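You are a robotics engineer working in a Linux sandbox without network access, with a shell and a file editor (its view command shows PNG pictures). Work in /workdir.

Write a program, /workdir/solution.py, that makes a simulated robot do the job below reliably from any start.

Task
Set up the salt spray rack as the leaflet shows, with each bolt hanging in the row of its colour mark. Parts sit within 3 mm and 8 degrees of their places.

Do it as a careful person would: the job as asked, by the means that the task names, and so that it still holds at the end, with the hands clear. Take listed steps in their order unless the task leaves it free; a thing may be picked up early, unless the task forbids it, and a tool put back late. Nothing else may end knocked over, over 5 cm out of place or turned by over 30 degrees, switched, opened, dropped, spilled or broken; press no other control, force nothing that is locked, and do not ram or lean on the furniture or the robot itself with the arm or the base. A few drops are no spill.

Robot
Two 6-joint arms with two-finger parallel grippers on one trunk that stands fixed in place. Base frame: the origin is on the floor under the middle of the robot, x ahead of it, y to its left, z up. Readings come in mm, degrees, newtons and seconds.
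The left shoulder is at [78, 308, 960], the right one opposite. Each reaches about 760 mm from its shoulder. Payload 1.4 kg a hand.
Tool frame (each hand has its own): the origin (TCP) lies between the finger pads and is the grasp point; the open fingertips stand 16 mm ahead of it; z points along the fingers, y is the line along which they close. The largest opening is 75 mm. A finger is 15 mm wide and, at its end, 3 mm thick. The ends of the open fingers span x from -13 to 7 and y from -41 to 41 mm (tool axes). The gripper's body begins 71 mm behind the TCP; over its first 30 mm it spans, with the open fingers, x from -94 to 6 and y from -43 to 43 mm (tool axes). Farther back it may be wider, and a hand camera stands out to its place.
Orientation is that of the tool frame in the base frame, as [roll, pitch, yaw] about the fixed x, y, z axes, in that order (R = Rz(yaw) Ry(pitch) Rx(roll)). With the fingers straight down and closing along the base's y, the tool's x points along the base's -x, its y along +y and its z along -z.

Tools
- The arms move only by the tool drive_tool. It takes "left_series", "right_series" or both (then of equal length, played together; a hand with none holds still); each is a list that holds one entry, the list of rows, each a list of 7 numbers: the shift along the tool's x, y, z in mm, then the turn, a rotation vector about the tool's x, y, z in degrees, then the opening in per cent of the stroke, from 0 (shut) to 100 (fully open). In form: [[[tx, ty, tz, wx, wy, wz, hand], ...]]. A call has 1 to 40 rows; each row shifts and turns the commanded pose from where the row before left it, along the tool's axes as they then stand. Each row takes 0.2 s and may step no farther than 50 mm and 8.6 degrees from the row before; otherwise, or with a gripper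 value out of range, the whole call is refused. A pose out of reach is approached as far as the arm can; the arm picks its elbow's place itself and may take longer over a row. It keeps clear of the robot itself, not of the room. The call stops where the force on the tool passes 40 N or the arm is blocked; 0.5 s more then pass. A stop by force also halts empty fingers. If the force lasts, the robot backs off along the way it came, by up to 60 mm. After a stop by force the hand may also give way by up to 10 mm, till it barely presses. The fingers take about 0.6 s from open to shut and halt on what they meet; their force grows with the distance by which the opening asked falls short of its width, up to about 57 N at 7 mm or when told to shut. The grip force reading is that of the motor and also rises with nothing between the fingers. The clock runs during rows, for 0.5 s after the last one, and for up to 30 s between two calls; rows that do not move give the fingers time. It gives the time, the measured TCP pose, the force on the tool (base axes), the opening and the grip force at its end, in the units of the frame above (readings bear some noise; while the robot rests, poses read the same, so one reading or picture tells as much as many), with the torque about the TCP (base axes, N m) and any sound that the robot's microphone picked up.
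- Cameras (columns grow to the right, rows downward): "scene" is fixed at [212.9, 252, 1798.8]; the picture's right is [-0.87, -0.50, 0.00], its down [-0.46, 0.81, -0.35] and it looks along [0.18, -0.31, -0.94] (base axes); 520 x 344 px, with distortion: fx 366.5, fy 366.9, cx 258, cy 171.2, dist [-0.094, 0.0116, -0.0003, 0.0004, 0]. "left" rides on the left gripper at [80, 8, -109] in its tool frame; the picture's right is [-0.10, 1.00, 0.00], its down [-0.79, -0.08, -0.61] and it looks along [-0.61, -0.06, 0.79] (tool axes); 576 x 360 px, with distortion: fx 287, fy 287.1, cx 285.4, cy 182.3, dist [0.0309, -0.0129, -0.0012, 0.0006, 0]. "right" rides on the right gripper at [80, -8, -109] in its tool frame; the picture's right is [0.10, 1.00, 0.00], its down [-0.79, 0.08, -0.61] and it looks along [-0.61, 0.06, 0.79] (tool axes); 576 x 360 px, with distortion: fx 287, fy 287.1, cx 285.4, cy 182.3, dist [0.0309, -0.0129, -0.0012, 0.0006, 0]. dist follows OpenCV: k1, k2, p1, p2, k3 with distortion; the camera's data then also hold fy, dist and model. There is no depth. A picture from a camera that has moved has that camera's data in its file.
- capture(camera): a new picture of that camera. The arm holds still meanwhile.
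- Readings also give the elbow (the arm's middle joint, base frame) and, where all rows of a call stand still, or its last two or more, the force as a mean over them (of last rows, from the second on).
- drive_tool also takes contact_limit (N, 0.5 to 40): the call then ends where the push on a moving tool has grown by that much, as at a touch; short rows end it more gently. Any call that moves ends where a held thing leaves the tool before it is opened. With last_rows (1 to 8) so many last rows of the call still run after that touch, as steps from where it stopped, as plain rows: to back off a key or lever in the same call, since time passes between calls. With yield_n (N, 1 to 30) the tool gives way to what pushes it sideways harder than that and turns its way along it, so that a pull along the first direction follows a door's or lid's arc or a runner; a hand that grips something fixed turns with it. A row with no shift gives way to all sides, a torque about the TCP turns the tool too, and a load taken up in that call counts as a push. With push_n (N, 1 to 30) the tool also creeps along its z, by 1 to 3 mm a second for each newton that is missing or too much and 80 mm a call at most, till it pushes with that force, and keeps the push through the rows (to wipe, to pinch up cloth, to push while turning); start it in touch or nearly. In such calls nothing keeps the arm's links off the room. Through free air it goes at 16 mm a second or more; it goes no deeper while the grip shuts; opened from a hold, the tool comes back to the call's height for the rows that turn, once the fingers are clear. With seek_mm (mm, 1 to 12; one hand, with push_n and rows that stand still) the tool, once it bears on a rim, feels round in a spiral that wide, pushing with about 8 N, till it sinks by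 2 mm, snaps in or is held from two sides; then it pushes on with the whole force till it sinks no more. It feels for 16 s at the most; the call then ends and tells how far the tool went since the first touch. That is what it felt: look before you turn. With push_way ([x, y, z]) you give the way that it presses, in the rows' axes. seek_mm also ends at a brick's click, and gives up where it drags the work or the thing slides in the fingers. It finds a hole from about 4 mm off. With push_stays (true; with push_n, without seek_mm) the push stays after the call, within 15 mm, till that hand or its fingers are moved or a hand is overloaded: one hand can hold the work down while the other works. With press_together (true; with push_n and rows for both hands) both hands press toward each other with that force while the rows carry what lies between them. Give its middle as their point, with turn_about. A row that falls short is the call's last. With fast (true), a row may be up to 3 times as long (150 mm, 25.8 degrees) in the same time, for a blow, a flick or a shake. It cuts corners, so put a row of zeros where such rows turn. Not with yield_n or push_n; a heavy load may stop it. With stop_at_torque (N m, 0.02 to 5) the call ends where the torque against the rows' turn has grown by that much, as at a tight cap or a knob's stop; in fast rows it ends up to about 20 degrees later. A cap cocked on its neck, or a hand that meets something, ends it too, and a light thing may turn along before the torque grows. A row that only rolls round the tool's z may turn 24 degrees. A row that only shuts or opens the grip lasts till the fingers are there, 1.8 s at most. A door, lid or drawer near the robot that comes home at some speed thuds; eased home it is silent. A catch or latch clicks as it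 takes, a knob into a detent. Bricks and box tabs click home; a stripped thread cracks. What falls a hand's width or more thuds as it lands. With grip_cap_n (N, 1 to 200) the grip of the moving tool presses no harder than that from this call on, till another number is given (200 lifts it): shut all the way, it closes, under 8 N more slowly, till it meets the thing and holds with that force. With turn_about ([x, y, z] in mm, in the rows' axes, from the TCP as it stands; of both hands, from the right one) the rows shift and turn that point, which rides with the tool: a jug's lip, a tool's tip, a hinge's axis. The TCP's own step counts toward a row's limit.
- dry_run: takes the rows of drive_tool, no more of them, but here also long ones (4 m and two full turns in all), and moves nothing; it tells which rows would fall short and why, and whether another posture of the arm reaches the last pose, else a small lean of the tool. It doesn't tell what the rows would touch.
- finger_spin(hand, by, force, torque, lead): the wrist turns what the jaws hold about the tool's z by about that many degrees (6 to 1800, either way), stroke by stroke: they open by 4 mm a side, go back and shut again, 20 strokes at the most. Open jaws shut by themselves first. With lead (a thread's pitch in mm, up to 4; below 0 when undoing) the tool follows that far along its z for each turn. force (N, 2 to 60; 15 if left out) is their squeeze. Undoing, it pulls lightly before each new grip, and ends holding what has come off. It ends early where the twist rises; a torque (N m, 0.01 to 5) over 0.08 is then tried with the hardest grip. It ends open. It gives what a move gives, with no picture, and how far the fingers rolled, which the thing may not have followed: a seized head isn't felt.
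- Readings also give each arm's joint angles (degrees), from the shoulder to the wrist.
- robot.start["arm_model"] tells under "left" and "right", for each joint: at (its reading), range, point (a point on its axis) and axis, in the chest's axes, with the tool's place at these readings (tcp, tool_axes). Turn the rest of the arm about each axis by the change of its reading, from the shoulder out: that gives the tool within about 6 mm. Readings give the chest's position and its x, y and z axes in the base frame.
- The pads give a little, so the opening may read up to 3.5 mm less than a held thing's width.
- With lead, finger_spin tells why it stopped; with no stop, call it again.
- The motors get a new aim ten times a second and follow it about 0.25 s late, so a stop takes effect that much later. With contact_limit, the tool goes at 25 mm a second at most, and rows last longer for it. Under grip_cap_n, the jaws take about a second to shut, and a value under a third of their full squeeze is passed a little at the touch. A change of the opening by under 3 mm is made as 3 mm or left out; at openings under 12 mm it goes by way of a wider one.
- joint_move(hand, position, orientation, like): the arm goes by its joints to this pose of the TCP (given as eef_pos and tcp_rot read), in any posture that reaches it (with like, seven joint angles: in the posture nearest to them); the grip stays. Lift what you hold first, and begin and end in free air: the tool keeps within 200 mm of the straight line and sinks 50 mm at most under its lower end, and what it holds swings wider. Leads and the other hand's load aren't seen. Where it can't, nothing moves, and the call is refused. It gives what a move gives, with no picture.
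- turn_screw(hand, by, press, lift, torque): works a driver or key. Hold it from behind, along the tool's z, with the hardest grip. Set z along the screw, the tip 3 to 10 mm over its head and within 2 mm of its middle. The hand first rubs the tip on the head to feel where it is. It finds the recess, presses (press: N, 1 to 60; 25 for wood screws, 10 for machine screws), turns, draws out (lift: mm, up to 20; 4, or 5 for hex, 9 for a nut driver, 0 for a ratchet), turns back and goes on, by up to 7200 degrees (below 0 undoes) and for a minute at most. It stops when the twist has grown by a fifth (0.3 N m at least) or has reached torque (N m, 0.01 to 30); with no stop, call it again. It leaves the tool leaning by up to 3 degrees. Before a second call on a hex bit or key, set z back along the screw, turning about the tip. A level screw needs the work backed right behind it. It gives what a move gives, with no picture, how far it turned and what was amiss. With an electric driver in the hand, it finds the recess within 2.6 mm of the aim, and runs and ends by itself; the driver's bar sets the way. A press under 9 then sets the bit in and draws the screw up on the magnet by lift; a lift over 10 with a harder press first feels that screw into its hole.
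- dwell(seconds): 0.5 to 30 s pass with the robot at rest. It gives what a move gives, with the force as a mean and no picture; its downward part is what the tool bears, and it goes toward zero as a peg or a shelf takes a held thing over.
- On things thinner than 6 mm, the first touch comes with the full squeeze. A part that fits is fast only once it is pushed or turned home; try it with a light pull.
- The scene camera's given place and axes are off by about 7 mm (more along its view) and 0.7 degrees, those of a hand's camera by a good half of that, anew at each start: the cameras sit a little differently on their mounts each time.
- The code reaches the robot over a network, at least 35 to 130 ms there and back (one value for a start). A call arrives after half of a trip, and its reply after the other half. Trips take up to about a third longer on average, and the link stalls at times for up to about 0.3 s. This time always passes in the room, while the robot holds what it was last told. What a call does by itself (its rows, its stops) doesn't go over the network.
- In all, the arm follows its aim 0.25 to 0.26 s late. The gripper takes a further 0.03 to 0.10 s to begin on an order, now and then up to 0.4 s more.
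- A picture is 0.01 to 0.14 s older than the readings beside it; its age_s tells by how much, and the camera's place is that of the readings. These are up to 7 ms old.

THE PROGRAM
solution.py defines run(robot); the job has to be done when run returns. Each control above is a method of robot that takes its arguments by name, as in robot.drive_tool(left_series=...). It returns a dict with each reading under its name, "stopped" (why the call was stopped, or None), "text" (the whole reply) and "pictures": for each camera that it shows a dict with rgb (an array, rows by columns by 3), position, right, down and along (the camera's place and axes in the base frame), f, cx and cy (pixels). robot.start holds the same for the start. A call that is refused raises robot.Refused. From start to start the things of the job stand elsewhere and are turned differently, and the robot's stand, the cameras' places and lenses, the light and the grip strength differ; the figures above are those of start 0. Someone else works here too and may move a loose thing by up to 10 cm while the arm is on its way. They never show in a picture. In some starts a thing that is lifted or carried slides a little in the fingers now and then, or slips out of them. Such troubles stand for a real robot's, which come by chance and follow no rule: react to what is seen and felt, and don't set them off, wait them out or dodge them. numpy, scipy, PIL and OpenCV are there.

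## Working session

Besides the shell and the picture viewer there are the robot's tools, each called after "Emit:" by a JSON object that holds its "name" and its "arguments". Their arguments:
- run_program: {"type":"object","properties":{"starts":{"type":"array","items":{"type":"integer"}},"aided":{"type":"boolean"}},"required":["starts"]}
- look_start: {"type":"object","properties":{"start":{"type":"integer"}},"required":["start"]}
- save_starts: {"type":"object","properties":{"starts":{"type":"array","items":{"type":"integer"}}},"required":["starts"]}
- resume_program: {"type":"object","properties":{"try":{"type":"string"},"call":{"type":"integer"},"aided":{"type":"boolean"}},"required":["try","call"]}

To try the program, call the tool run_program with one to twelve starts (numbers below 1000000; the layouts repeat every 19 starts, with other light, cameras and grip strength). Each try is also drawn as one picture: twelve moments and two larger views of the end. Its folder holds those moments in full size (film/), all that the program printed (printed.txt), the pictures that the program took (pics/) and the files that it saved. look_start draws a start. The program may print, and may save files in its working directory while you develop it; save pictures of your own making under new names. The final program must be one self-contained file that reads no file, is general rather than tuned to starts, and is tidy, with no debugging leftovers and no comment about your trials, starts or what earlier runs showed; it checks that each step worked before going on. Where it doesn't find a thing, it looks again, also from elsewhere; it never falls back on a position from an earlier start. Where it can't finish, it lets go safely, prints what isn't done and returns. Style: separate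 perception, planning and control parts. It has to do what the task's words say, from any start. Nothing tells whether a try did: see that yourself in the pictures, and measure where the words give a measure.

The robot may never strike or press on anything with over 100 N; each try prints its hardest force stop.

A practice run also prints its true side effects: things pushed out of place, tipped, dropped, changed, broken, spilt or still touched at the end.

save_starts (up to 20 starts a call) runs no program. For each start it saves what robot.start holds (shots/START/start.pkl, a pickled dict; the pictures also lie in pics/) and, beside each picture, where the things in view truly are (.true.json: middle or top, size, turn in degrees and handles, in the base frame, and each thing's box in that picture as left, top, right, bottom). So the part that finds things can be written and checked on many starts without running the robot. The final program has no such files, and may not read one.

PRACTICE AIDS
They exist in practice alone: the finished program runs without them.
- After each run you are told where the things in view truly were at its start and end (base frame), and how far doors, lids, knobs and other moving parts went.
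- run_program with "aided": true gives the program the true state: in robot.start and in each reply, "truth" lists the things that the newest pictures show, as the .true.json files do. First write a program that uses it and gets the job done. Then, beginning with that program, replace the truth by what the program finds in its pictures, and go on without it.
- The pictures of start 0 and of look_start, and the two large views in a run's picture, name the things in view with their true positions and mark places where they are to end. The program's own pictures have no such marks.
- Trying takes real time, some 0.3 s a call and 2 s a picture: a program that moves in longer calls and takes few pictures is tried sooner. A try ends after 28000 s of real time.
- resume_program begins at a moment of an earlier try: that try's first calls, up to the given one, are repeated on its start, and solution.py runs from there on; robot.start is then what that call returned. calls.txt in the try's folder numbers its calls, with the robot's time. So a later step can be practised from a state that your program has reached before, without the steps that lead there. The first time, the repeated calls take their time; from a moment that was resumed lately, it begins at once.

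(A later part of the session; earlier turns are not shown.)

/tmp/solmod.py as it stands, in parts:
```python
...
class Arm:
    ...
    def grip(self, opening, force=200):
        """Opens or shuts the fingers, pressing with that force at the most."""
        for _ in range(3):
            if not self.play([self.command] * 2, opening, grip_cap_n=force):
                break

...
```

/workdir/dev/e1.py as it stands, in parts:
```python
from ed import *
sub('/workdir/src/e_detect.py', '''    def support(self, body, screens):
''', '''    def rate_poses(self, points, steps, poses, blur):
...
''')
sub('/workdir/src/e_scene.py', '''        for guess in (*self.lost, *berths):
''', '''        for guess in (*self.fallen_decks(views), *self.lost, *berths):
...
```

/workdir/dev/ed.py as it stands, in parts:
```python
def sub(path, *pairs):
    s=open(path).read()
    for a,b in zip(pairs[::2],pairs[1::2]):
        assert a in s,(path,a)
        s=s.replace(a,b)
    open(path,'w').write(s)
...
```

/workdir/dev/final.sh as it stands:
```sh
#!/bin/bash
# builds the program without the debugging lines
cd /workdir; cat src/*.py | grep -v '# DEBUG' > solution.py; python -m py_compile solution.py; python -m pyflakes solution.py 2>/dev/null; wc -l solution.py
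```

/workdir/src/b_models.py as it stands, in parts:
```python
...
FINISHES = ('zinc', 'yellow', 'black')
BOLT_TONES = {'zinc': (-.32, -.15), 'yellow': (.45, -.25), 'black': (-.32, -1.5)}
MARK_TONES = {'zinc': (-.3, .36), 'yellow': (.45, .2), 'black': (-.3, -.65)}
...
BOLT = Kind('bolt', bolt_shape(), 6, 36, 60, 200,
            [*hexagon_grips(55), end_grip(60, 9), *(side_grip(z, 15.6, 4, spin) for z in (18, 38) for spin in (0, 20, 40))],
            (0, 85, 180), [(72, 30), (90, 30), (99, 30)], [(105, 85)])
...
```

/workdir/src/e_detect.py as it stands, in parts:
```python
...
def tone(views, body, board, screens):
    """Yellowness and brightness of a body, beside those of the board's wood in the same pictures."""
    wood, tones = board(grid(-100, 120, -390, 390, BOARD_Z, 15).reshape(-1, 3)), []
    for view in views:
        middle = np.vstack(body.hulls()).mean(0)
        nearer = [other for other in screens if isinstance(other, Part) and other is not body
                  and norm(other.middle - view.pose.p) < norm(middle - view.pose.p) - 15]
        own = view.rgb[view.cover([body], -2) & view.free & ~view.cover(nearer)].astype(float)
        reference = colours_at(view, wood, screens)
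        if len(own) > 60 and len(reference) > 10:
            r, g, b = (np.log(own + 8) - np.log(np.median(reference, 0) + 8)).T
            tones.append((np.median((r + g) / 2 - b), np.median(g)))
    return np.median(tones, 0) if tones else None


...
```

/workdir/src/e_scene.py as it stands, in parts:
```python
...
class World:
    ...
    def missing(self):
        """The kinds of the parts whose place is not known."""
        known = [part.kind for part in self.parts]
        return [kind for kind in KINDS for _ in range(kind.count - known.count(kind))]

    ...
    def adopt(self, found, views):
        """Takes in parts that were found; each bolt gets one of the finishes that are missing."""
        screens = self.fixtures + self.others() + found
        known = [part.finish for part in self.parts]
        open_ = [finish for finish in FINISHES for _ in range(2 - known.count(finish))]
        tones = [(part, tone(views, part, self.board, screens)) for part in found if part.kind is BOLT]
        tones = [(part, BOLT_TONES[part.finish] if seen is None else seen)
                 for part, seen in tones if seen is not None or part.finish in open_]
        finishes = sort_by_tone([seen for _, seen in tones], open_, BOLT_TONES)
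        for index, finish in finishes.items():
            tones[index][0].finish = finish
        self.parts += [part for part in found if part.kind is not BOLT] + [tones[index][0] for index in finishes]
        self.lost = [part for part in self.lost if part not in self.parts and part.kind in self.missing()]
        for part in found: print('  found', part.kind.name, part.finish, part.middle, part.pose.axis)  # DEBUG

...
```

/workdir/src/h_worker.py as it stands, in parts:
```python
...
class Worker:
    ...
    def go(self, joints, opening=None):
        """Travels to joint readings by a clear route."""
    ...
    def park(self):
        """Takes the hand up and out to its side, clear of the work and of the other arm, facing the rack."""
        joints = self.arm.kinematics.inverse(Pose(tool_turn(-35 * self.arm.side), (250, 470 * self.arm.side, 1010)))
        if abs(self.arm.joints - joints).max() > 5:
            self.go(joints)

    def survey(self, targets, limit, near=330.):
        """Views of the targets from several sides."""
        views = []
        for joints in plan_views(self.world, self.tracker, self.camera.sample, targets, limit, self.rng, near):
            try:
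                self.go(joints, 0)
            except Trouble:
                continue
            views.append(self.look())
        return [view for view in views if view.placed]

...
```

```bash
cd /workdir; cp -r src old/src_029; cd dev; cat ed.py; python - <<'E'
from ed import *
sub('/workdir/src/e_scene.py','''        """Takes in parts that were found; each bolt gets one of the finishes that are missing."""''','''        """Takes in parts that were found; a bolt that has no finish yet gets one of those that are missing."""''',
'''        tones = [(part, tone(views, part, self.board, screens)) for part in found if part.kind is BOLT]
        tones = [(part, BOLT_TONES[part.finish] if seen is None else seen)
                 for part, seen in tones if seen is not None or part.finish in open_]
''','''        tones = [(part, BOLT_TONES[part.finish] if part.finish in open_ else tone(views, part, self.board, screens))
                 for part in found if part.kind is BOLT]
        tones = [(part, seen) for part, seen in tones if seen is not None]
''')
sub('/workdir/src/e_detect.py','tones.append((np.median((r + g) / 2 - b), np.median(g)))','tones.append((np.median((r + g) / 2 - b), g.mean()))')
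sub('/workdir/src/b_models.py',"BOLT_TONES = {'zinc': (-.32, -.15), 'yellow': (.45, -.25), 'black': (-.32, -1.5)}","BOLT_TONES = {'zinc': (-.33, -.18), 'yellow': (.44, -.34), 'black': (-.32, -1.43)}")
sub('/workdir/src/h_worker.py','''        """Views of the targets from several sides."""''','''        """Views of the targets from several sides; the fingers are shut for them, but only once they are aloft."""''',
'''                self.go(joints, 0)
            except Trouble:
                continue
''','''                self.go(joints)
            except Trouble:
                continue
            if self.arm.order:
                self.arm.grip(0)
''')
E
cat ../src/a_geometry.py ../src/b_hand.py
```

```text
def sub(path, *pairs):
    s=open(path).read()
    for a,b in zip(pairs[::2],pairs[1::2]):
        assert a in s,(path,a)
        s=s.replace(a,b)
    open(path,'w').write(s)
def cut(path,start,end,new):
    s=open(path).read(); a=s.index(start); b=s.index(end,a) if end else len(s)
    open(path,'w').write(s[:a]+new+s[b:])
import numpy as np
import cv2
from scipy.linalg import block_diag
from scipy.optimize import linear_sum_assignment
from scipy.spatial import ConvexHull
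from scipy.spatial.transform import Rotation

# ======================================================================================
# Geometry (mm and degrees, base frame unless noted)
# ======================================================================================

UP = np.array([0., 0., 1.])


def vec(*values):
    return np.array(values, float)


def norm(v):
    return np.linalg.norm(v, axis=-1)


def unit(v):
    return v / np.maximum(norm(v), 1e-9)[..., None]


def joined(parts):
    return [np.concatenate(column) for column in zip(*parts)]


def rot(turn):
    """Rotation matrix (or matrices) of a rotation vector."""
    return Rotation.from_rotvec(np.radians(turn)).as_matrix()


def turn_of(matrix):
    """Rotation vector of a rotation matrix."""
    return np.degrees(Rotation.from_matrix(matrix).as_rotvec())


def angle(a, b):
    return np.degrees(np.arccos(np.clip((unit(a) * unit(b)).sum(-1), -1, 1)))


def align(a, b):
    """The smallest rotation that takes direction a to direction b."""
    return rot(unit(np.cross(a, b)) * angle(a, b)[..., None])


def skew(v):
    return np.cross(np.eye(3), v)


class Pose:
    """A rigid transform; R and p may also hold a whole batch of them."""

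    def __init__(self, R=None, p=(0, 0, 0)):
        self.R = np.eye(3) if R is None else np.asarray(R, float)
        self.p = np.zeros(self.R.shape[:-1]) + p

    def __matmul__(self, other):
        return Pose(self.R @ other.R, (self.R @ other.p[..., None])[..., 0] + self.p)

    def __getitem__(self, index):
        return Pose(self.R[index], self.p[index])

    def __call__(self, points):
        if np.ndim(points) == 1:
            return self.R @ np.asarray(points, float) + self.p
        return points @ np.swapaxes(self.R, -1, -2) + self.p[..., None, :]

    @property
    def axis(self):
        return self.R[..., 2]

    def inv(self):
        back = np.swapaxes(self.R, -1, -2)
        return Pose(back, -(back @ self.p[..., None])[..., 0])

    def shifted(self, shift):
        p = self.p + shift
        return Pose(np.broadcast_to(self.R, p.shape[:-1] + (3, 3)), p)

    def moved(self, twist, centre=None):
        """Turned by twist[3:] about a centre (its own origin), then shifted by twist[:3]."""
        centre = self.p if centre is None else centre
        turn = rot(twist[3:])
        return Pose(turn @ self.R, turn @ (self.p - centre) + centre + twist[:3])

    def twist_to(self, other):
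        return np.concatenate([other.p - self.p, turn_of(other.R @ self.R.T)])


def circle(radius, z, count, x=0., y=0., phase=0.):
    a = np.radians(phase + np.arange(count) * 360 / count)
    return np.column_stack([x + radius * np.cos(a), y + radius * np.sin(a), np.full(count, z)])


class Shape:
    """Convex pieces, for sight lines and clearance, and the edges that a camera sees."""

    def __init__(self, step=3.):
        self.step = step
        self.hulls, self.planes, self.cones = [], [], []
        self.points = np.zeros((0, 3))
        self.tangents = np.zeros((0, 3))

    def solid(self, corners):
        corners = np.array(corners, float)
        self.hulls.append(corners)
        self.planes.append(np.unique(ConvexHull(corners).equations.round(5), axis=0))
        return self

    def _mark(self, points, tangents):
        self.points = np.vstack([self.points, points])
        self.tangents = np.vstack([self.tangents, tangents])
        return self

    def _samples(self, a, b):
        count = max(1, int(round(norm(b - a) / self.step)))
        step = (b - a) / count
        return a + (np.arange(count)[:, None] + .5) * step, np.tile(step, (count, 1))

    def line(self, a, b):
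        return self._mark(*self._samples(np.array(a, float), np.array(b, float)))

    def loop(self, corners):
        for a, b in zip(corners, np.roll(corners, 1, axis=0)):
            self.line(a, b)
        return self

    def ring(self, radius, z, x=0., y=0.):
        count = max(14, int(2 * np.pi * radius / self.step))
        along = circle(2 * np.pi * radius / count, 0, count, phase=90)
        return self._mark(circle(radius, z, count, x, y), along)

    def patch(self, x0, x1, y0, y1, z):
        return self.loop([(x0, y0, z), (x1, y0, z), (x1, y1, z), (x0, y1, z)])

    def prism(self, top, z0, foot=False):
        top = np.array(top, float)
        bottom = top * [1, 1, 0] + z0 * UP
        self.solid(np.vstack([top, bottom])).loop(top)
        for a, b in zip(top, bottom):
            self.line(a, b)
        return self.loop(bottom) if foot else self

    def box(self, x0, x1, y0, y1, z0, z1, foot=False):
        return self.prism([(x0, y0, z1), (x1, y0, z1), (x1, y1, z1), (x0, y1, z1)], z0, foot)

    def cone(self, r0, z0, r1, z1, x=0., y=0.):
        self.cones.append((r0, z0, r1, z1, x, y))
        return self.solid(np.vstack([circle(r0, z0, 14, x, y), circle(r1, z1, 14, x, y)]))

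    def edges(self, eye):
        """Edge samples and their steps, with the outlines of the round sides seen from eye."""
        found = [(self.points, self.tangents)]
        for r0, z0, r1, z1, x, y in self.cones:
            cosine = (r0 + (r1 - r0) * (eye[2] - z0) / (z1 - z0)) / (np.hypot(eye[0] - x, eye[1] - y) + 1e-6)
            if abs(cosine) < 1:
                for a in np.arctan2(eye[1] - y, eye[0] - x) + np.arccos(cosine) * vec(-1, 1):
                    out = vec(np.cos(a), np.sin(a), 0)
                    found.append(self._samples(vec(x, y, z0) + r0 * out, vec(x, y, z1) + r1 * out))
        return np.vstack([f[0] for f in found]), np.vstack([f[1] for f in found])

    def hides(self, points, eye, skin=.25):
        """Which points lie behind or inside the shape, seen from eye."""
        hidden = np.zeros(len(points), bool)
        rays = unit(points - eye)
        for hull, planes in zip(self.hulls, self.planes):
            middle = hull.mean(0)
            aside = (middle - eye) @ (middle - eye) - (rays @ (middle - eye)) ** 2
            near = np.flatnonzero((aside < ((hull - middle) ** 2).sum(1).max()) & ~hidden)
            if len(near):
                at_point = points[near] @ planes[:, :3].T + planes[:, 3] + skin
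                at_eye = planes[:, :3] @ eye + planes[:, 3] + skin
                cross = at_point / (at_point - at_eye + 1e-12)
                enter = np.where(at_point > 0, np.where(at_eye > 0, 2, cross), 0).max(1)
                hidden[near] = enter < np.where(at_eye > 0, cross, 1).min(1)
        return hidden


class Body:
    """A shape at a pose."""

    def __init__(self, shape, pose):
        self.shape, self.pose = shape, pose

    def hides(self, points, eye):
        back = self.pose.inv()
        return self.shape.hides(back(points), back(eye))

    def edges(self, eye, others=()):
        """The edge samples that are in sight of eye, and their steps."""
        points, steps = self.shape.edges(self.pose.inv()(eye))
        points, steps = self.pose(points), steps @ self.pose.R.T
        for body in (self, *others):
            seen = ~body.hides(points, eye)
            points, steps = points[seen], steps[seen]
        return points, steps

    def hulls(self):
        return [self.pose(hull) for hull in self.shape.hulls]


def cell_index(rows, columns, size):
    """Flat index of the nearest cell of a map or picture."""
    rows, columns = (np.maximum(np.minimum(v + .5, n - 1), 0).astype(np.int32) for v, n in zip((rows, columns), size))
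    return rows * size[1] + columns


class Relief:
    """A height map of everything that a hand has to keep clear of."""

    CELL = 2.
    CORNER = vec(-100, -900)
    SIZE = (620, 900)

    def __init__(self, bodies, below=None):
        self.heights = np.zeros(self.SIZE, np.float32) if below is None else below.heights.copy()
        self.grown = {}
        for body in bodies:
            for hull, planes in zip(body.hulls(), body.shape.planes):
                normals = planes[:, :3] @ body.pose.R.T
                self._raise(hull, normals, planes[:, 3] - normals @ body.pose.p)

    def _raise(self, hull, normals, offsets):
        low = np.maximum((hull[:, :2].min(0) - self.CORNER) / self.CELL, 0).astype(int)
        high = np.minimum((hull[:, :2].max(0) - self.CORNER) / self.CELL + 2, self.SIZE).astype(int)
        if (high > low).all():
            x = (self.CORNER[0] + self.CELL * np.arange(low[0], high[0]))[:, None, None]
            y = (self.CORNER[1] + self.CELL * np.arange(low[1], high[1]))[None, :, None]
            slope = np.where(abs(normals[:, 2]) < 1e-4, 1e-4, normals[:, 2])
            levels = -(normals[:, 0] * x + normals[:, 1] * y + offsets) / slope
            top, bottom = levels[..., slope > 0].min(-1), levels[..., slope < 0].max(-1)
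            patch = self.heights[low[0]:high[0], low[1]:high[1]]
            np.maximum(patch, np.where(top >= bottom, top, 0), out=patch)

    def gap(self, points, margin=0):
        """Height of the points above all that lies within margin around them."""
        cells = int(round(margin / self.CELL))
        if cells not in self.grown:
            self.grown[cells] = cv2.dilate(self.heights, cv2.getStructuringElement(cv2.MORPH_ELLIPSE, (2 * cells + 1,) * 2))
        rows, columns = ((points[..., k] - self.CORNER[k]) / self.CELL for k in range(2))
        return points[..., 2] - self.grown[cells].take(cell_index(rows, columns, self.SIZE))


# ======================================================================================
# The robot's build
# ======================================================================================

FINGER_TIP = 15.5
FULL_OPENING = 75.
SEEN_FLARE, FULL_FLARE = .84, 1.07  # how a finger's back slopes: as it shows, and with all the room that it needs
UPPER_ARM, FOREARM, FOREARM_DROP, WRIST, HAND, HAND_ASIDE = 264., 245., 60., 74., 166.3, 44.


def finger_back(z, flare=SEEN_FLARE):
    return -7.5 - flare * (FINGER_TIP - z)


def finger_section(z, opening, flare=SEEN_FLARE):
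    """Corners of a finger's cross section at z (tool frame): front outer, front inner, back inner, back outer."""
    outer = opening / 2 + np.interp(-z, [-FINGER_TIP, 11.1, 52.8], [2.6, 7.3, 24.5])
    inner = opening / 2 + .037 * (FINGER_TIP - z)
    back = finger_back(z, flare)
    return np.array([(5.8, outer, z), (5.8, inner, z), (back, inner, z), (back, outer, z)])


def hand_shape(opening):
    """The fingers and the body of a gripper, in its tool frame."""
    shape = Shape(2.5)
    for side in (-1, 1):
        tip, neck, heel, root = (finger_section(z, opening) * [1, side, 1] for z in (FINGER_TIP, -11.1, -52.8, -66))
        for lower, upper in ((tip, neck), (neck, heel), (heel, root)):
            shape.solid(np.vstack([lower, upper]))
        shape.line(tip[0], neck[0]).line(neck[0], heel[0]).line(tip[2], heel[2]).line(tip[0], tip[1])
    half = max(opening / 2 + 25, 43)
    return shape.solid([(x, y, z) for x in (-94, 6) for y in (-half, half) for z in (-62, -100)])


def probe_groups():
    """Points on the shut left hand, in groups by the gap that they should keep, and how they move as it opens."""
    def finger(levels):
        return np.vstack([np.linspace(section[a], section[b], 2 + int(norm(section[a] - section[b]) / 12))
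                          for section in (finger_section(z, 0, FULL_FLARE) for z in levels)
                          for a, b in ((0, 3), (1, 2))])

    def group(jaw, fixed=np.zeros((0, 3))):
        shifts = np.repeat([(0, .5, 0), (0, -.5, 0), (0, 0, 0)], [len(jaw), len(jaw), len(fixed)], axis=0)
        return np.vstack([jaw, jaw * [1, -1, 1], fixed]), shifts

    rails = np.linspace((-94, 25, -62), (6, 25, -62), 7)
    body = [(x, y, -62) for x in np.linspace(-94, 6, 7) for y in np.linspace(-43, 43, 5)]
    body += [(x, y, z) for x in (-94, 6) for y in np.linspace(-43, 43, 5) for z in (-80, -100)]
    motor = np.vstack([circle(32, z, 8, -HAND_ASIDE) for z in (-120, -150, -180)])
    cube = np.array([(x, y, z) for x in (-14, 0, 14) for y in (-14, 0, 14) for z in (-26, 1)])
    camera = cube @ rot([0, -37.6, 0]).T + (80, 8, -109)
    stick = np.linspace((0, 4, -114), (70, 8, -114), 5)
    return [group(finger((FINGER_TIP, 10, 4))), group(finger((-3, -11, -20, -30, -41, -53))),
            group(rails, np.vstack([body, motor, camera, stick]))]


def hand_probes(opening, side, groups=(0, 1, 2)):
    """Points for clearance checks (tool frame) at an opening or at each of many: fingertips, fingers, the rest."""
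    points, shifts = (np.vstack([PROBES[group][k] for group in groups]) * [1, side, 1] for k in range(2))
    return points + np.multiply.outer(opening, shifts)


PROBES = probe_groups()
PLATFORM = Shape().box(-70, 162.5, -441, 441, 815, 859)
JOINT_LOW = vec(-148, -88, 2, -88, 2, -118)
JOINT_HIGH = vec(173, 118, 175, 88, 178, 118)
FINGERS_DOWN = np.diag([-1., 1., -1.])


def tool_turn(heading, tilt=0., bank=0.):
    """Tool orientation: fingers down, banked sideways, tilted ahead, turned to a heading."""
    angles = np.stack(np.broadcast_arrays(bank, -np.asarray(tilt), heading), -1)
    turns = Rotation.from_euler('xyz', angles.reshape(-1, 3), degrees=True).as_matrix()
    return turns.reshape(angles.shape + (3,)) @ FINGERS_DOWN


class Kinematics:
    """Closed-form kinematics of one arm; side is 1 for the left and -1 for the right."""

    def __init__(self, side):
        self.side = side
        self.foot = vec(60, 300 * side, 960)

    def links(self, joints):
        """The tool's pose, and the places of the elbow and the wrist."""
        q = np.radians(np.moveaxis(np.asarray(joints, float), -1, 0))[..., None]
        out = np.cos(q[0]) * vec(1, 0, 0) - self.side * np.sin(q[0]) * vec(0, 1, 0)
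        rise = np.pi / 2 - q[1] - q[2]
        elbow = self.foot + out * (20 + UPPER_ARM * np.sin(q[1])) + UP * UPPER_ARM * np.cos(q[1])
        wrist = (elbow + out * (FOREARM * np.cos(rise) - FOREARM_DROP * np.sin(rise))
                 + UP * (FOREARM * np.sin(rise) + FOREARM_DROP * np.cos(rise)))
        pitch, swing = np.pi / 2 - q[3] + rise, self.side * (q[4] - np.pi / 2)
        down = np.sin(pitch) * out - np.cos(pitch) * UP
        z = np.cos(swing) * down + np.sin(swing) * np.cross(UP, out)
        back = -np.cos(pitch) * out - np.sin(pitch) * UP
        x = np.cos(q[5]) * back - self.side * np.sin(q[5]) * np.cross(z, back)
        tool = Pose(np.stack([x, np.cross(z, x), z], -1), wrist + WRIST * down + HAND * z + HAND_ASIDE * x)
        return tool, elbow, wrist

    def forward(self, joints):
        return self.links(joints)[0]

    def inverse(self, tool):
        """Joint angles for a pose (or a batch); NaN where it is out of reach."""
        x, z = tool.R[..., 0], tool.R[..., 2]
        centre = tool.p - HAND_ASIDE * x - HAND * z - self.foot
        out = unit(centre * [1, 1, 0])
        swing = np.arcsin(np.clip((z * np.cross(UP, out)).sum(-1), -1, 1))
        pitch = np.arctan2((z * out).sum(-1), -z[..., 2])
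        u = norm(centre[..., :2]) - WRIST * np.sin(pitch) - 20
        v = centre[..., 2] + WRIST * np.cos(pitch)
        span = np.hypot(u, v)
        with np.errstate(invalid='ignore'):
            lift = np.arctan2(v, u) + np.arccos(
                (span ** 2 + UPPER_ARM ** 2 - FOREARM ** 2 - FOREARM_DROP ** 2) / (2 * span * UPPER_ARM))
        rise = (np.arctan2(v - UPPER_ARM * np.sin(lift), u - UPPER_ARM * np.cos(lift))
                - np.arctan2(FOREARM_DROP, FOREARM))
        back = -np.cos(pitch)[..., None] * out - np.sin(pitch)[..., None] * UP
        roll = np.arctan2((x * np.cross(z, back)).sum(-1), (x * back).sum(-1))
        return np.degrees(np.stack([
            -self.side * np.arctan2(out[..., 1], out[..., 0]), np.pi / 2 - lift, lift - rise,
            np.pi / 2 - pitch + rise, np.pi / 2 + self.side * swing, -self.side * roll], -1))

    def headroom(self, joints):
        """How far the hand's camera is from the axis of the upper arm."""
        tool, elbow, wrist = self.links(joints)
        shoulder = self.foot + 20 * unit((wrist - self.foot) * [1, 1, 0])
        camera, along = tool(vec(88, 8 * self.side, -119)) - shoulder, unit(elbow - shoulder)
        return norm(camera - along * np.clip((camera * along).sum(-1, keepdims=True), 0, UPPER_ARM))

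    def jacobian(self, joints):
        """Twist of the tool for a degree of each joint."""
        here, there = self.forward(joints), self.forward(joints + .01 * np.eye(6))
        return np.hstack([there.p - here.p, turn_of(there.R @ here.R.T)]).T / .01

    @staticmethod
    def slack(joints):
        """Degrees to the nearest joint limit or to a stretched elbow; negative beyond."""
        low = np.maximum(JOINT_LOW, [-100, -40, 22, -88, 25, -118])
        high = np.minimum(JOINT_HIGH, [100, 118, 160, 88, 155, 118])
        return np.nan_to_num(np.minimum(joints - low, high - joints).min(-1), nan=-99)
```

```bash
cd /workdir; cat src/c_vision.py src/d_world.py src/f_plan.py
```

```text
# ======================================================================================
# Perception: fitting known shapes to the edges in pictures
# ======================================================================================

class View:
    """A picture without distortion, its edge field and the pose of its camera."""

    def __init__(self, picture):
        height, width = picture['rgb'].shape[:2]
        self.focal = vec(picture['f'], picture.get('fy', picture['f']))
        self.centre = vec(picture['cx'], picture['cy'])
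        lens = np.array([[self.focal[0], 0, self.centre[0]], [0, self.focal[1], self.centre[1]], [0, 0, 1]])
        us, vs = cv2.initUndistortRectifyMap(lens, np.array(picture.get('dist', np.zeros(5)), float),
                                             None, lens, (width, height), cv2.CV_32FC1)
        self.rgb = cv2.remap(np.ascontiguousarray(picture['rgb']), us, vs, cv2.INTER_CUBIC,
                             borderMode=cv2.BORDER_REPLICATE)
        self.free = (us > 1) & (vs > 1) & (us < width - 2) & (vs < height - 2)
        self.free[[0, -1]] = self.free[:, [0, -1]] = False
        left, _, right = np.linalg.svd(np.column_stack([picture[k] for k in ('right', 'down', 'along')]))
        self.pose = Pose(left @ right, picture['position'])
        smooth = cv2.GaussianBlur(self.rgb.astype(np.float32), (0, 0), .7)
        smooth *= 170 / max(np.percentile(smooth.mean(2), 80), 60)
        du, dv = cv2.Scharr(smooth, -1, 1, 0) / 32, cv2.Scharr(smooth, -1, 0, 1) / 32
        self.tensor = np.dstack([(du * du).mean(2), (du * dv).mean(2), (dv * dv).mean(2)])
        self.grain = max(1., float(np.sqrt(np.percentile(self.tensor[..., 0] + self.tensor[..., 2], 40))))

    def project(self, points):
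        local = (points - self.pose.p) @ self.pose.R
        pixels = local[..., :2] / np.maximum(local[..., 2:], 1) * self.focal + self.centre
        return np.where(local[..., 2:] > 15, pixels, -1e4)

    def lookup(self, image, pixels):
        return image.reshape(-1, *image.shape[2:])[cell_index(pixels[..., 1], pixels[..., 0], image.shape)]

    def sees(self, points):
        return self.lookup(self.free, self.project(points))

    def cover(self, bodies, grow=0):
        """The pixels that the bodies cover."""
        mask = np.zeros(self.free.shape, np.uint8)
        for body in bodies:
            for hull in body.hulls():
                local = (hull - self.pose.p) @ self.pose.R
                ahead, behind = local[local[:, 2] > 20], local[local[:, 2] <= 20]
                if len(ahead):
                    share = (ahead[:, None, 2:] - 20) / (ahead[:, None, 2:] - behind[None, :, 2:])
                    local = np.vstack([ahead, (ahead[:, None] + share * (behind - ahead[:, None])).reshape(-1, 3)])
                    pixels = (local[:, :2] / local[:, 2:] * self.focal + self.centre).round().astype(np.int32)
                    cv2.fillConvexPoly(mask, cv2.convexHull(pixels), 1)
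        kernel = cv2.getStructuringElement(cv2.MORPH_ELLIPSE, (2 * abs(grow) + 1,) * 2)
        return (cv2.dilate if grow >= 0 else cv2.erode)(mask, kernel) > 0

    def contrast(self, tensor, normals):
        """How clearly (0 to 1) the edge field shows an edge across the normals, and its strength."""
        a, b = normals[..., 0], normals[..., 1]
        across = tensor[..., 0] * a * a + 2 * tensor[..., 1] * a * b + tensor[..., 2] * b * b
        strength = np.sqrt(np.maximum(4 * across - 3 * (tensor[..., 0] + tensor[..., 2]), 0))
        above = np.maximum(strength - 1.2 * self.grain, 0)
        return above / (above + 4), strength

    def normals(self, points, steps):
        """Pixels of edge samples, the edge's normals there, and how much each sample counts."""
        pixels = self.project(points)
        along = (self.project(points + .1 * steps) - pixels) * 10
        return pixels, unit(along)[..., ::-1] * [-1, 1], np.minimum(norm(along) / 3, 1)

    def match(self, points, steps, reach):
        """For each edge sample: the offset to the nearest clear edge (px), its gradient by the
        sample's place (px/mm), its weight, and the weight that a perfect match would have."""
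        pixels, normals, full = self.normals(points, steps)
        full = full * self.lookup(self.free, pixels)
        offsets = np.arange(-reach - .5, reach + .6, .5)
        probes = (pixels[:, None] + offsets[:, None] * normals[:, None]).astype(np.float32)
        clear, strength = self.contrast(cv2.remap(self.tensor, probes, None, cv2.INTER_LINEAR), normals[:, None])
        peak = (strength[:, 1:-1] > strength[:, :-2]) & (strength[:, 1:-1] >= strength[:, 2:])
        clear = peak * (clear * self.lookup(self.free, probes))[:, 1:-1]
        best, row = (clear * np.exp(-(offsets[1:-1] / reach) ** 2)).argmax(1), np.arange(len(points))
        before, at, after = (strength[row, best + k] for k in range(3))
        offset = offsets[best + 1] + np.clip(.25 * (before - after) / np.minimum(before - 2 * at + after, -1e-6), -.5, .5)
        local = (points - self.pose.p) @ self.pose.R
        depth, scaled = np.maximum(local[:, 2:], 15), normals * self.focal
        gradient = np.hstack([scaled, -(scaled * local[:, :2]).sum(1, keepdims=True) / depth]) / depth
        return offset, gradient @ self.pose.R.T, clear[row, best] * full, full


class Fit:
    """Outcome of an edge fit: the pose, its information matrix, and the amounts of edge in sight and matched.

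    share is the matched part of what is in sight; traced is the same with faint edges counted as well."""

    def __init__(self, pose, information, visible, matched, faint):
        self.pose, self.information, self.visible, self.matched = pose, information, visible, matched
        self.share, self.traced = matched / (visible + 3), faint / (visible + 3)


def information(shift, turn, frame=np.eye(3)):
    """Information matrix of a twist with these standard deviations along a frame's axes."""
    matrix = np.zeros((6, 6))
    matrix[:3, :3] = frame @ np.diag(np.ones(3) / np.square(shift)) @ frame.T
    matrix[3:, 3:] = frame @ np.diag(np.ones(3) / np.square(turn)) @ frame.T
    return matrix


def fit_edges(observe, pose, prior, belief, reaches):
    """Moves a pose till its edges lie on those in the pictures, held by a belief about a prior pose.

    observe(pose, reach) gives the matches: offsets, their Jacobian by a twist and a swell, weights, full weights."""
    belief = block_diag(belief, 1)
    for reach in reaches:
        offset, jacobian, weight, full = observe(pose, reach)
        step, scale, pull = np.zeros(7), max(reach / 3, .6), belief[:, :6] @ pose.twist_to(prior)
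        for _ in range(3):
            robust = weight / (1 + ((offset - jacobian @ step) / scale) ** 2) / (1.5 * scale) ** 2
            gained = jacobian.T @ (jacobian * robust[:, None])
            step = np.linalg.solve(gained + belief, jacobian.T @ (robust * offset) + pull)
        pose = pose.moved(step[:6])
    met = weight * np.exp(-(offset - jacobian @ step) ** 2 / 1.5)
    return Fit(pose, gained[:6, :6], full.sum(), met.sum(), (4 * met * full / (full + 3 * weight + 1e-9)).sum())


def matches(view, points, steps, reach, centre, swell=0.):
    """Edge matches with their Jacobian by a twist of the samples about a centre, and by a swell of that share
    in size: how large a small thing looks tells little of its distance."""
    if not len(points):
        return np.zeros(0), np.zeros((0, 7)), np.zeros(0), np.zeros(0)
    offset, gradient, weight, full = view.match(points, steps, reach)
    growth = swell * ((points - points.mean(0)) * gradient).sum(1, keepdims=True)
    return offset, np.hstack([gradient, np.radians(np.cross(points - centre, gradient)), growth]), weight, full


def fit_body(shape, pose, views, belief, others=(), reaches=(5, 4, 3, 2, 2), prior=None, offset=Pose()):
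    """The pose that fits the views best, of a frame in which the shape has the given offset."""
    sights, swell = {}, .4 / np.ptp(np.vstack(shape.hulls), axis=0)[:2].max()

    def observe(at, reach):
        if reach not in sights:
            back = at.inv()
            sights[reach] = [(back(points), steps @ at.R) for points, steps in (
                Body(shape, at @ offset).edges(view.pose.p, others) for view in views)]
        return joined([matches(view, at(points), steps @ at.R.T, reach, at.p, swell)
                       for view, (points, steps) in zip(views, sights[reach])])

    return fit_edges(observe, pose, prior or pose, belief, reaches)


def visible_edges(view, bodies, screens=()):
    """Edge samples of all bodies that lie in front of the camera and are not hidden."""
    points, steps = joined([body.edges(view.pose.p) for body in bodies])
    pixels = view.project(points)
    keep = (np.abs(pixels - view.centre) < view.centre + 60).all(1)
    for body in (*bodies, *screens):
        keep[keep] = ~body.hides(points[keep], view.pose.p)
    return points[keep], steps[keep]


def fit_carrier(sights, mount, prior, belief, starts, reaches):
    """The pose of a frame that carries a camera, from (view, points, steps) seen by that camera."""
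    def observe(at, reach, thin=1):
        found = []
        for view, points, steps in sights:
            view.pose = at @ mount
            offset, jacobian, weight, full = matches(view, points[::thin], steps[::thin], reach, at.p)
            found.append((offset, -jacobian, weight, full))
        return joined(found)

    if len(starts) > 1:
        thin = 1 + sum(len(sight[1]) for sight in sights) // 400
        rough = [fit_edges(lambda at, reach: observe(at, reach, thin), start, prior, belief, (10, 7, 4, 2))
                 for start in starts]
        starts = [max(rough, key=lambda fit: fit.matched).pose]
    fit = fit_edges(observe, starts[0], prior, belief, reaches)
    for view, _, _ in sights:
        view.pose = fit.pose @ mount
    return fit


def scatter(pose, covariance, count):
    """The pose and others drawn about it."""
    twists = np.random.default_rng(0).multivariate_normal(np.zeros(6), covariance, count - 1)
    return [pose] + [pose.moved(twist) for twist in twists]


# ======================================================================================
# Perception: where the fixtures and the hands are
# ======================================================================================

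class Trouble(Exception):
    """Something that keeps a step from being done as planned."""


def find_board(view):
    """The board's pose from the scene picture: bare wood with grey plates, on the blue table."""
    cell = 6.
    xs, ys = np.meshgrid(np.arange(-100, 1100, cell), np.arange(-900, 900, cell), indexing='ij')
    pixels = view.project(np.dstack([xs, ys, np.full_like(xs, BOARD_Z)]))
    colour = view.lookup(view.rgb, pixels).astype(np.float32)
    seen = view.lookup(view.free, pixels)
    warmth = (colour[..., 0] - colour[..., 2]) / (colour[..., 0] + colour[..., 2] + 60)
    warmth = (np.clip(warmth - np.median(warmth[seen]), -.15, .15) * seen).astype(np.float32)
    us, vs = np.meshgrid(np.arange(-45, 46) * cell, np.arange(-85, 86) * cell, indexing='ij')
    best = (-1, None)
    for yaw in np.arange(-30, 31, 2.):
        x, y, _ = np.moveaxis(np.dstack([us, vs, 0 * us]) @ rot([0, 0, yaw]), -1, 0)
        pattern = np.where((abs(x) < 130) & (abs(y) < 400), 1., -1. * ((abs(x) < 190) & (abs(y) < 450)))
        pattern[(abs(x) < 60) & (abs(y) < 140) | (abs(x - DECK_SEAT[0]) < 56) & (abs(y - DECK_SEAT[1]) < 87)] = -.5
        _, score, _, (j, i) = cv2.minMaxLoc(cv2.matchTemplate(warmth, pattern.astype(np.float32), cv2.TM_CCORR_NORMED))
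        if score > best[0]:
            best = (score, Pose(rot([0, 0, yaw]), (xs[i + 45, 0], ys[0, j + 85], 0)))
    return best[1] if best[0] > .35 else None


class HandTracker:
    """Learns from pictures how a hand's true pose differs from what its motors read (a Kalman filter).

    State: joint offsets, joint play, a drifting rest, sag of three joints, tool offset, foot offset."""

    DRIFT = vec(.07, .1, .1, .12, .1, .12)
    PLAY = .15
    SPREAD = np.concatenate([[.8, .8, 1.2, 2., 2.5, 2.5], [PLAY] * 6, DRIFT, [1., 1., 1.5],
                             [4, 4, 4, .8, .8, .8], [16, 16, 4, .3, .3, 1.2]])

    def __init__(self, kinematics):
        self.kinematics = kinematics
        self.state = np.zeros(len(self.SPREAD))
        self.covariance = np.diag(self.SPREAD ** 2)
        self.joints, self.lean = None, np.zeros(6)

    def follow(self, joints, lean):
        """Takes a new reading; lean tells to which side each joint was last driven."""
        if self.joints is not None:
            keep = np.ones(len(self.state))
            keep[12:18] = np.exp(-norm(joints - self.joints) / 25)
            self.state *= keep
            self.covariance = self.covariance * np.outer(keep, keep) + np.diag((1 - keep ** 2) * self.SPREAD ** 2)
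        self.joints, self.lean = joints, lean

    def _levers(self, joints):
        tool, elbow, wrist = self.kinematics.links(joints)
        hand, foot = tool(vec(-HAND_ASIDE, 0, -100)), self.kinematics.foot
        reach = [norm((point - foot)[..., :2]) for point in (hand, elbow, wrist)]
        levers = np.zeros(np.shape(joints))
        levers[..., 1:4] = np.stack([reach[0] - 400, reach[0] - reach[1] - 250, reach[0] - reach[2]], -1) / 300
        return levers

    def _bend(self, joints):
        return (self.state[:6] + self.state[6:12] * self.lean + self.state[12:18]
                + np.pad(self.state[18:21], (1, 2)) * self._levers(joints))

    def ends(self):
        """The offsets of the arm's foot and of its tool."""
        return Pose().moved(self.state[27:], self.kinematics.foot), Pose().moved(self.state[21:27])

    def pose(self, joints=None):
        """The true pose of the tool at these readings (the present ones if left out)."""
        joints = self.joints if joints is None else joints
        foot, tool = self.ends()
        return foot @ self.kinematics.forward(joints + self._bend(joints)) @ tool

    def readings(self, pose):
        """The joint readings at which the tool truly has this pose (or these poses)."""
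        foot, tool = self.ends()
        joints = self.kinematics.inverse(foot.inv() @ pose @ tool.inv())
        return joints - self._bend(joints - self._bend(joints))

    def _sensitivity(self):
        jacobian, pose = self.kinematics.jacobian(self.joints), self.pose()
        foot = np.eye(6)
        foot[:3, 3:] = -np.radians(skew(pose.p - self.kinematics.foot))
        return np.hstack([jacobian, jacobian * self.lean, jacobian, (jacobian * self._levers(self.joints))[:, 1:4],
                          np.kron(np.eye(2), pose.R), foot])

    def spread(self):
        """Covariance of the present pose, as a twist."""
        sensitivity = self._sensitivity()
        return sensitivity @ self.covariance @ sensitivity.T + np.diag([.02] * 3 + [.001] * 3)

    def learn(self, fit):
        """Takes in a pose that was fitted to a picture; a surprising one makes the filter less sure of itself."""
        surprise = self.pose().twist_to(fit.pose)
        if surprise @ np.linalg.solve(self.spread(), surprise) > 60:
            self.covariance = self.covariance + np.diag(self.SPREAD ** 2) / 25
        spread = self.spread()
        gain = self.covariance @ self._sensitivity().T @ np.linalg.inv(spread)
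        after = np.linalg.inv(np.linalg.inv(spread) + fit.information / 3)
        for _ in range(2):
            self.state = self.state + gain @ self.pose().twist_to(fit.pose)
        self.covariance = self.covariance - gain @ (spread - after) @ gain.T


class HandCamera:
    """The camera on a hand: finds its mount from the fingers, and its pose from the fixtures."""

    def __init__(self, tracker):
        self.tracker, self.mount, self.sample = tracker, None, None

    def calibrate(self, shots, reading):
        """shots are (picture, opening) pairs taken with the tool's pose read as reading."""
        views = [View(picture) for picture, _ in shots]
        nominal = Pose((reading.inv() @ views[0].pose).R, (80, 8 * self.tracker.kinematics.side, -109))
        hands = [hand_shape(opening) for _, opening in shots]
        belief = information(4, .4)
        self.mount = fit_carrier([(view, hand.points, hand.tangents) for view, hand in zip(views, hands)], Pose(),
                                 nominal, belief, scatter(nominal, np.linalg.inv(belief), 16), (4, 3, 2, 2)).pose
        self.sample = views[-1]
        self.sample.free &= ~self.sample.cover([Body(hands[-1], Pose())], 3)

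    def locate(self, picture, opening, landmarks, screens):
        """The view with its true pose and without the hand's pixels, and whether the landmarks bear that pose out."""
        view = View(picture)
        view.pose = self.mount
        view.free &= ~view.cover([Body(hand_shape(opening), Pose())], 3)
        prior, spread = self.tracker.pose(), self.tracker.spread()
        doubt = np.sqrt(np.trace(spread[:3, :3])) + 5 * np.sqrt(np.trace(spread[3:, 3:]))
        best = None
        for widen, count in ((1, 1), (9, 40)) if doubt < 6 else ((1, 40), (2, 160)):
            starts = scatter(prior, widen * spread, count)
            for reaches in ((6, 4, 3), (2, 2)):
                view.pose = starts[0] @ self.mount
                fit = fit_carrier([(view, *visible_edges(view, landmarks, screens))], self.mount, prior,
                                  np.linalg.inv(widen * spread), starts, reaches)
                starts = [fit.pose]
            if best is None or fit.matched > 1.08 * best.matched + 10:
                best = fit
            if best.share > .55:
                break
        view.fit = best  # DEBUG
        placed = best.share > .35 and best.matched > 20
        if placed:
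            self.tracker.learn(best)
        view.pose = self.tracker.pose() @ self.mount
        return view, placed


PAD_GIVE = .8


def squeezed(kind, pose, hold, opening):
    """A part's pose in the tool frame after the fingers have shut on it: drawn to their middle,
    and turned toward its hold as far as their opening tells."""
    turns = rot(np.linspace(1, 0, 9)[:, None] * turn_of(align(pose.R @ hold.R[:, 1], vec(0, 1, 0)))) @ pose.R
    point = hold(vec(0, 0, 9))
    poses = Pose(turns, pose(point) * [1, 0, 1] - turns @ point)
    x, y, z = np.moveaxis(poses(kind.skin), -1, 0)
    pinched = np.where((z < FINGER_TIP + 1) & (x < 7) & (x > finger_back(z) - 1), y, 0)
    return poses[(abs(np.ptp(pinched, axis=1) - opening - PAD_GIVE) + np.linspace(0, 1, 9)).argmin()]


def rolled(part, opening):
    """A held part's pose; a hexagon that leaves the fingers at this opening has rolled onto its flats."""
    if part.kind.period != 60 or abs(opening + PAD_GIVE - 24) > 1.5:
        return part.pose
    spin = np.degrees(np.arctan2(part.pose.R[1, 0], part.pose.R[1, 1]))
    return part.pose @ Pose(rot(-((spin + 30) % 60 - 30) * UP))


def fit_held(held, views, mount, belief, screens, before):
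    """A held part's pose in the tool frame, the share of its edges that is traced there, and whether it has slid.

    The camera rides with the part, so all views are taken as seen from the last one's place.
    belief is the information matrix of its pose so far, before the share traced so far (1 if that pose is in doubt).
    A slide counts where it shows plainly, the more so the larger it is, or where the old pose no longer fits as it did."""
    def fitted(start, hold, prior=None):
        return fit_body(held.shape, start, views, hold, screens, prior=prior, offset=offset)

    def evidence(fit):
        return (fit.traced - .4) * fit.visible

    def is_plain(fit):
        return fit.traced * min(fit.visible / kept.visible, 1) > .4 + min(norm(grip.twist_to(fit.pose)[3:]), 15) / 100

    for view in views:
        view.pose = views[-1].pose
    tool = view.pose @ mount.inv()
    part = tool @ held.pose
    grip = Pose(part.R, tool(vec(0, 0, 9)))
    offset = grip.inv() @ part
    kept = fitted(grip, belief)
    if kept.visible < 18 * len(views):
        return held.pose, before, False
    near, far = information((3, .6, 3), (1, 8, 2), tool.R), information((4, 1, 4), (8, 20, 8), tool.R)
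    faded = kept.traced < before - .07
    fits = [fitted(grip.shifted(shift * grip.axis), near) for shift in (0, *held.kind.echoes)]
    if faded or kept.traced < .55:
        fits += [fitted(start, near, grip) for start in scatter(grip, np.linalg.inv(near), 12)[1:]]
        fits += [fitted(grip.shifted(-drop * UP), near) for drop in (3, 5.5, 8, 11)]
    if kept.traced < .35:
        fits += [fitted(start, far, grip) for start in scatter(grip, np.linalg.inv(far), 20)]
    if kept.traced < .35 or before == 1:
        fits += [fitted(grip.moved(np.append(np.zeros(3), way * swing * tool.R[:, 1])), far, grip)
                 for swing in range(16, 97, 8) for way in (-1, 1)]
    moved = max(filter(is_plain, fits), key=evidence, default=kept)
    pixels = [view.project((fit.pose @ offset)(held.kind.skin)) for fit in (kept, moved)]
    slid = (evidence(moved) > evidence(kept) + (.06 if faded else .15) * kept.visible
            and moved.traced * moved.visible > 1.1 * kept.traced * kept.visible
            and norm(pixels[1] - pixels[0]).mean() > 1.2)
    print('    inspect', 'SLID' * int(slid), round(kept.traced, 2), round(moved.traced, 2), round(kept.visible), round(moved.visible), round(norm(pixels[1] - pixels[0]).mean(), 1), held.pose.twist_to(tool.inv() @ kept.pose @ offset), held.pose.twist_to(tool.inv() @ moved.pose @ offset))  # DEBUG
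    fit = moved if slid else kept
    return tool.inv() @ fit.pose @ offset if fit.traced > .3 else held.pose, fit.traced, slid


# ======================================================================================
# Planning: clearance and routes
# ======================================================================================

CROWDED = 1000.
CEILING, HEADROOM = 850., 75.
GAPS = (((2, .5), (4, 1.5), (8, 2)), ((2, 2), (6, 5), (12, 8)), ((6, 5), (12, 11), (22, 20)))


def crowding(relief, tool, opening, side):
    """A cost for hand poses: nothing in free space, a little near things, CROWDED in collision."""
    cost = np.zeros(len(tool.p))
    for group, levels in enumerate(GAPS):
        open_ = np.flatnonzero(cost < CROWDED)
        placed = tool[open_](hand_probes(opening[open_] if np.ndim(opening) else opening, side, [group]))
        for (aside, below), price in zip(levels[::-1], (1., 4., CROWDED)):
            near = (relief.gap(placed, aside) < below).any(1)
            open_, placed = open_[near], placed[near]
            cost[open_] += price
    return cost


def arm_is_clear(relief, kinematics, joints, headroom=HEADROOM):
    """Whether wrist and forearm keep well clear at these joint angles, and the camera of the upper arm."""
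    tool, elbow, wrist = kinematics.links(joints)
    housing = tool(vec(-HAND_ASIDE, 0, -HAND))
    out = unit((wrist - kinematics.foot) * [1, 1, 0])
    points = np.stack([housing, housing + 45 * out, wrist, (wrist + housing) / 2 + 45 * out, (wrist + elbow) / 2], -2)
    return (relief.gap(points, 44) > 45).all(-1) & (kinematics.headroom(joints) > headroom)


def joint_line(a, b, step):
    return np.linspace(a, b, 2 + int(np.abs(b - a).max() / step))


def plan_route(relief, tracker, start, goal, opening, load=None):
    """Joint waypoints from start to goal that keep clear and travel above the loose things."""
    kinematics = tracker.kinematics
    outline = np.vstack([hand_probes(opening, kinematics.side)[::3]] + ([] if load is None else [load]))
    headroom = min(HEADROOM, kinematics.headroom(start), kinematics.headroom(goal)) - 4

    def price(a, b):
        joints = joint_line(a, b, 1.5)
        tool = tracker.pose(joints)
        points = tool(outline)
        cost = crowding(relief, tool, opening, kinematics.side)
        cost += CROWDED * ~arm_is_clear(relief, kinematics, joints, headroom)
        if load is not None:
            held = tool(load)
            cost += CROWDED * (relief.gap(held, 2) < 1).any(1) + 4 * (relief.gap(held, 12) < 12).any(1)
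        travel = np.diff(points, axis=0)
        low = np.clip((CEILING - points[1:, :, 2]) / 20, 0, 2)
        return (norm(travel).max(1).sum() / 100 + (low * norm(travel[..., :2])).max(1).sum() / 15
                + cost[1:-1].sum() * (1 if cost[1:-1].max(initial=0) >= CROWDED else .3))

    def stops(joints):
        pose = tracker.pose(joints)
        inward = unit((kinematics.foot - pose.p) * [1, 1, 0])
        shifts = [rise * UP + back * inward for rise in (30, 65, 100, 140) for back in (0, .8 * rise)]
        found = tracker.readings(pose.shifted(np.array(shifts)))
        return [(joints, 0.)] + [(q, price(joints, q)) for q in found[kinematics.slack(found) > 1]]

    best = (price(start, goal), [start, goal])
    if best[0] > 1 + norm(tracker.pose(start).p - tracker.pose(goal).p) / 70:
        pairs = sorted(((ca + cb, a, b) for a, ca in stops(start) for b, cb in stops(goal)), key=lambda pair: pair[0])
        for ends, a, b in pairs:
            if ends + 1 < best[0]:
                middle = (a + b) / 2
                high = vec(middle[0], 10, 80, 65, 90, middle[5])
                best = min(best, (ends + price(a, b), [start, a, b, goal]), key=lambda option: option[0])
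                if best[0] >= CROWDED / 20:
                    best = min(best, (ends + price(a, high) + price(high, b), [start, a, high, b, goal]),
                               key=lambda option: option[0])
    return best[1] if best[0] < CROWDED else None
```

```bash
cd /workdir; bash dev/final.sh; awk 'length>120 {print NR": "length": "$0}' solution.py | wc -l; for f in src/*.py; do grep -v '# DEBUG' $f | awk -v f=$f 'length>120 {print f": "$0}'; done; python -m pyflakes --version; python -m pycodestyle --version
```

```text
2357 solution.py
25
src/a_geometry.py:             self.grown[cells] = cv2.dilate(self.heights, cv2.getStructuringElement(cv2.MORPH_ELLIPSE, (2 * cells + 1,) * 2))
src/b_models.py:             shape.box(60.5 * x, 68 * x, 120 * y, 148 * y, BOARD_Z, 758).box(40 * x, 68 * x, 140.5 * y, 148 * y, BOARD_Z, 758)
src/b_models.py:                        for heading in np.arange(0, 360, step / np.sin(np.radians(tilt))) for spin in range(0, period or 1, 30)]
src/b_models.py:         turns = np.array([attitude(spin, tilt) for tilt in (0, 180)[:1 + reversible] for spin in range(0, 360, period or 15)])
src/b_models.py:             [*hexagon_grips(55), end_grip(60, 9), *(side_grip(z, 15.6, 4, spin) for z in (18, 38) for spin in (0, 20, 40))],
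src/b_models.py: POST = Kind('post', post_shape(), 4, 37.7, 0, 200, [side_grip(58, 16, place=6), side_grip(58, 16, 1), side_grip(38, 16, 4)],
src/b_models.py:             [side_grip(72, 32, place=6), side_grip(72, 32, .5), side_grip(45, 32, 2, place=6), side_grip(14, 32, 4, place=6)],
src/b_models.py: FUNNEL = Kind('funnel', funnel_shape(), 1, 28, 0, 12, [side_grip(43, 56)], (0, 66, 180), [(52, 0), (80, 0)], [(100, 66)])
src/c_vision.py:         offset = offsets[best + 1] + np.clip(.25 * (before - after) / np.minimum(before - 2 * at + after, -1e-6), -.5, .5)
src/d_world.py:     A slide counts where it shows plainly, the more so the larger it is, or where the old pose no longer fits as it did."""
src/e_detect.py:         order = np.argsort(-sum(clue.rate_poses(shape.points[upper], shape.tangents[upper], poses, blur) for clue in clues))
src/e_detect.py:         red = cv2.remap(view.rgb[..., 0].astype(np.float32), view.project(points).astype(np.float32), None, cv2.INTER_LINEAR)
src/e_detect.py:                    key=lambda clue: norm(clue.view.pose.p - middle) / (clue.view.sees(middle + circle(25, 0, 6)).mean() + .1))
src/e_detect.py:             fit = fit_body(kind.shape, pose, [clue.view for clue in clues[:6]], information(5, 10), screens, (5, 4, 3, 3, 2, 2))
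src/e_detect.py:     the places that need a closer look. A thorough search goes over the clearest of those again, for parts at any slant."""
src/e_detect.py:     return [part for kind in kinds for part in [part for _, part in found if part.kind is kind][:wanted.count(kind)]], doubts
src/e_detect.py:     costs = np.reshape([norm(seen - typical[finish]) ** 2 for seen in tones for finish in finishes], (len(tones), len(finishes)))
src/e_scene.py:         """Leaflet, the robot's platform and cloth; till the leaflet is found, the whole strip in which it may stand counts."""
src/e_scene.py:         self.openness += sum(looks_open(view, tube.pose, screens) - looks_open(view, reverse, screens) for view in views)
src/f_task.py:     places = targets[rng.integers(len(targets), size=count)] * [1, 1, 0] + rng.uniform((-260, -170, 870), (40, 170, 990), (count, 3))
src/f_task.py:     good = ((relief.gap(outline, 44) > 30) & (outline[..., 2] > CEILING + 10)).all(1) & arm_is_clear(relief, tracker.kinematics, joints)
src/f_task.py:     """For each arm and each hold of a part at this pose: the least cost, and the tool's pose, opening and skew that have it.
src/f_task.py:     extra = (2.5 * (plays[0] - play) + 4 * (skew > 0) + skew * np.where((skew <= 12) | (widths < 40), .25, CROWDED)).ravel()
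src/f_task.py:         found.append(((cost + extra)[least] + kind.costs, lifted.R[least], lifted.p[least], openings[least], skews[least]))
src/h_worker.py:             self.held.pose = self.arm.pose.inv() @ part.pose.shifted(np.clip(.7 * (rests_at - part.middle[2]), -2, 2) * UP)
python3.13: No module named pyflakes
python3.13: No module named pycodestyle
```

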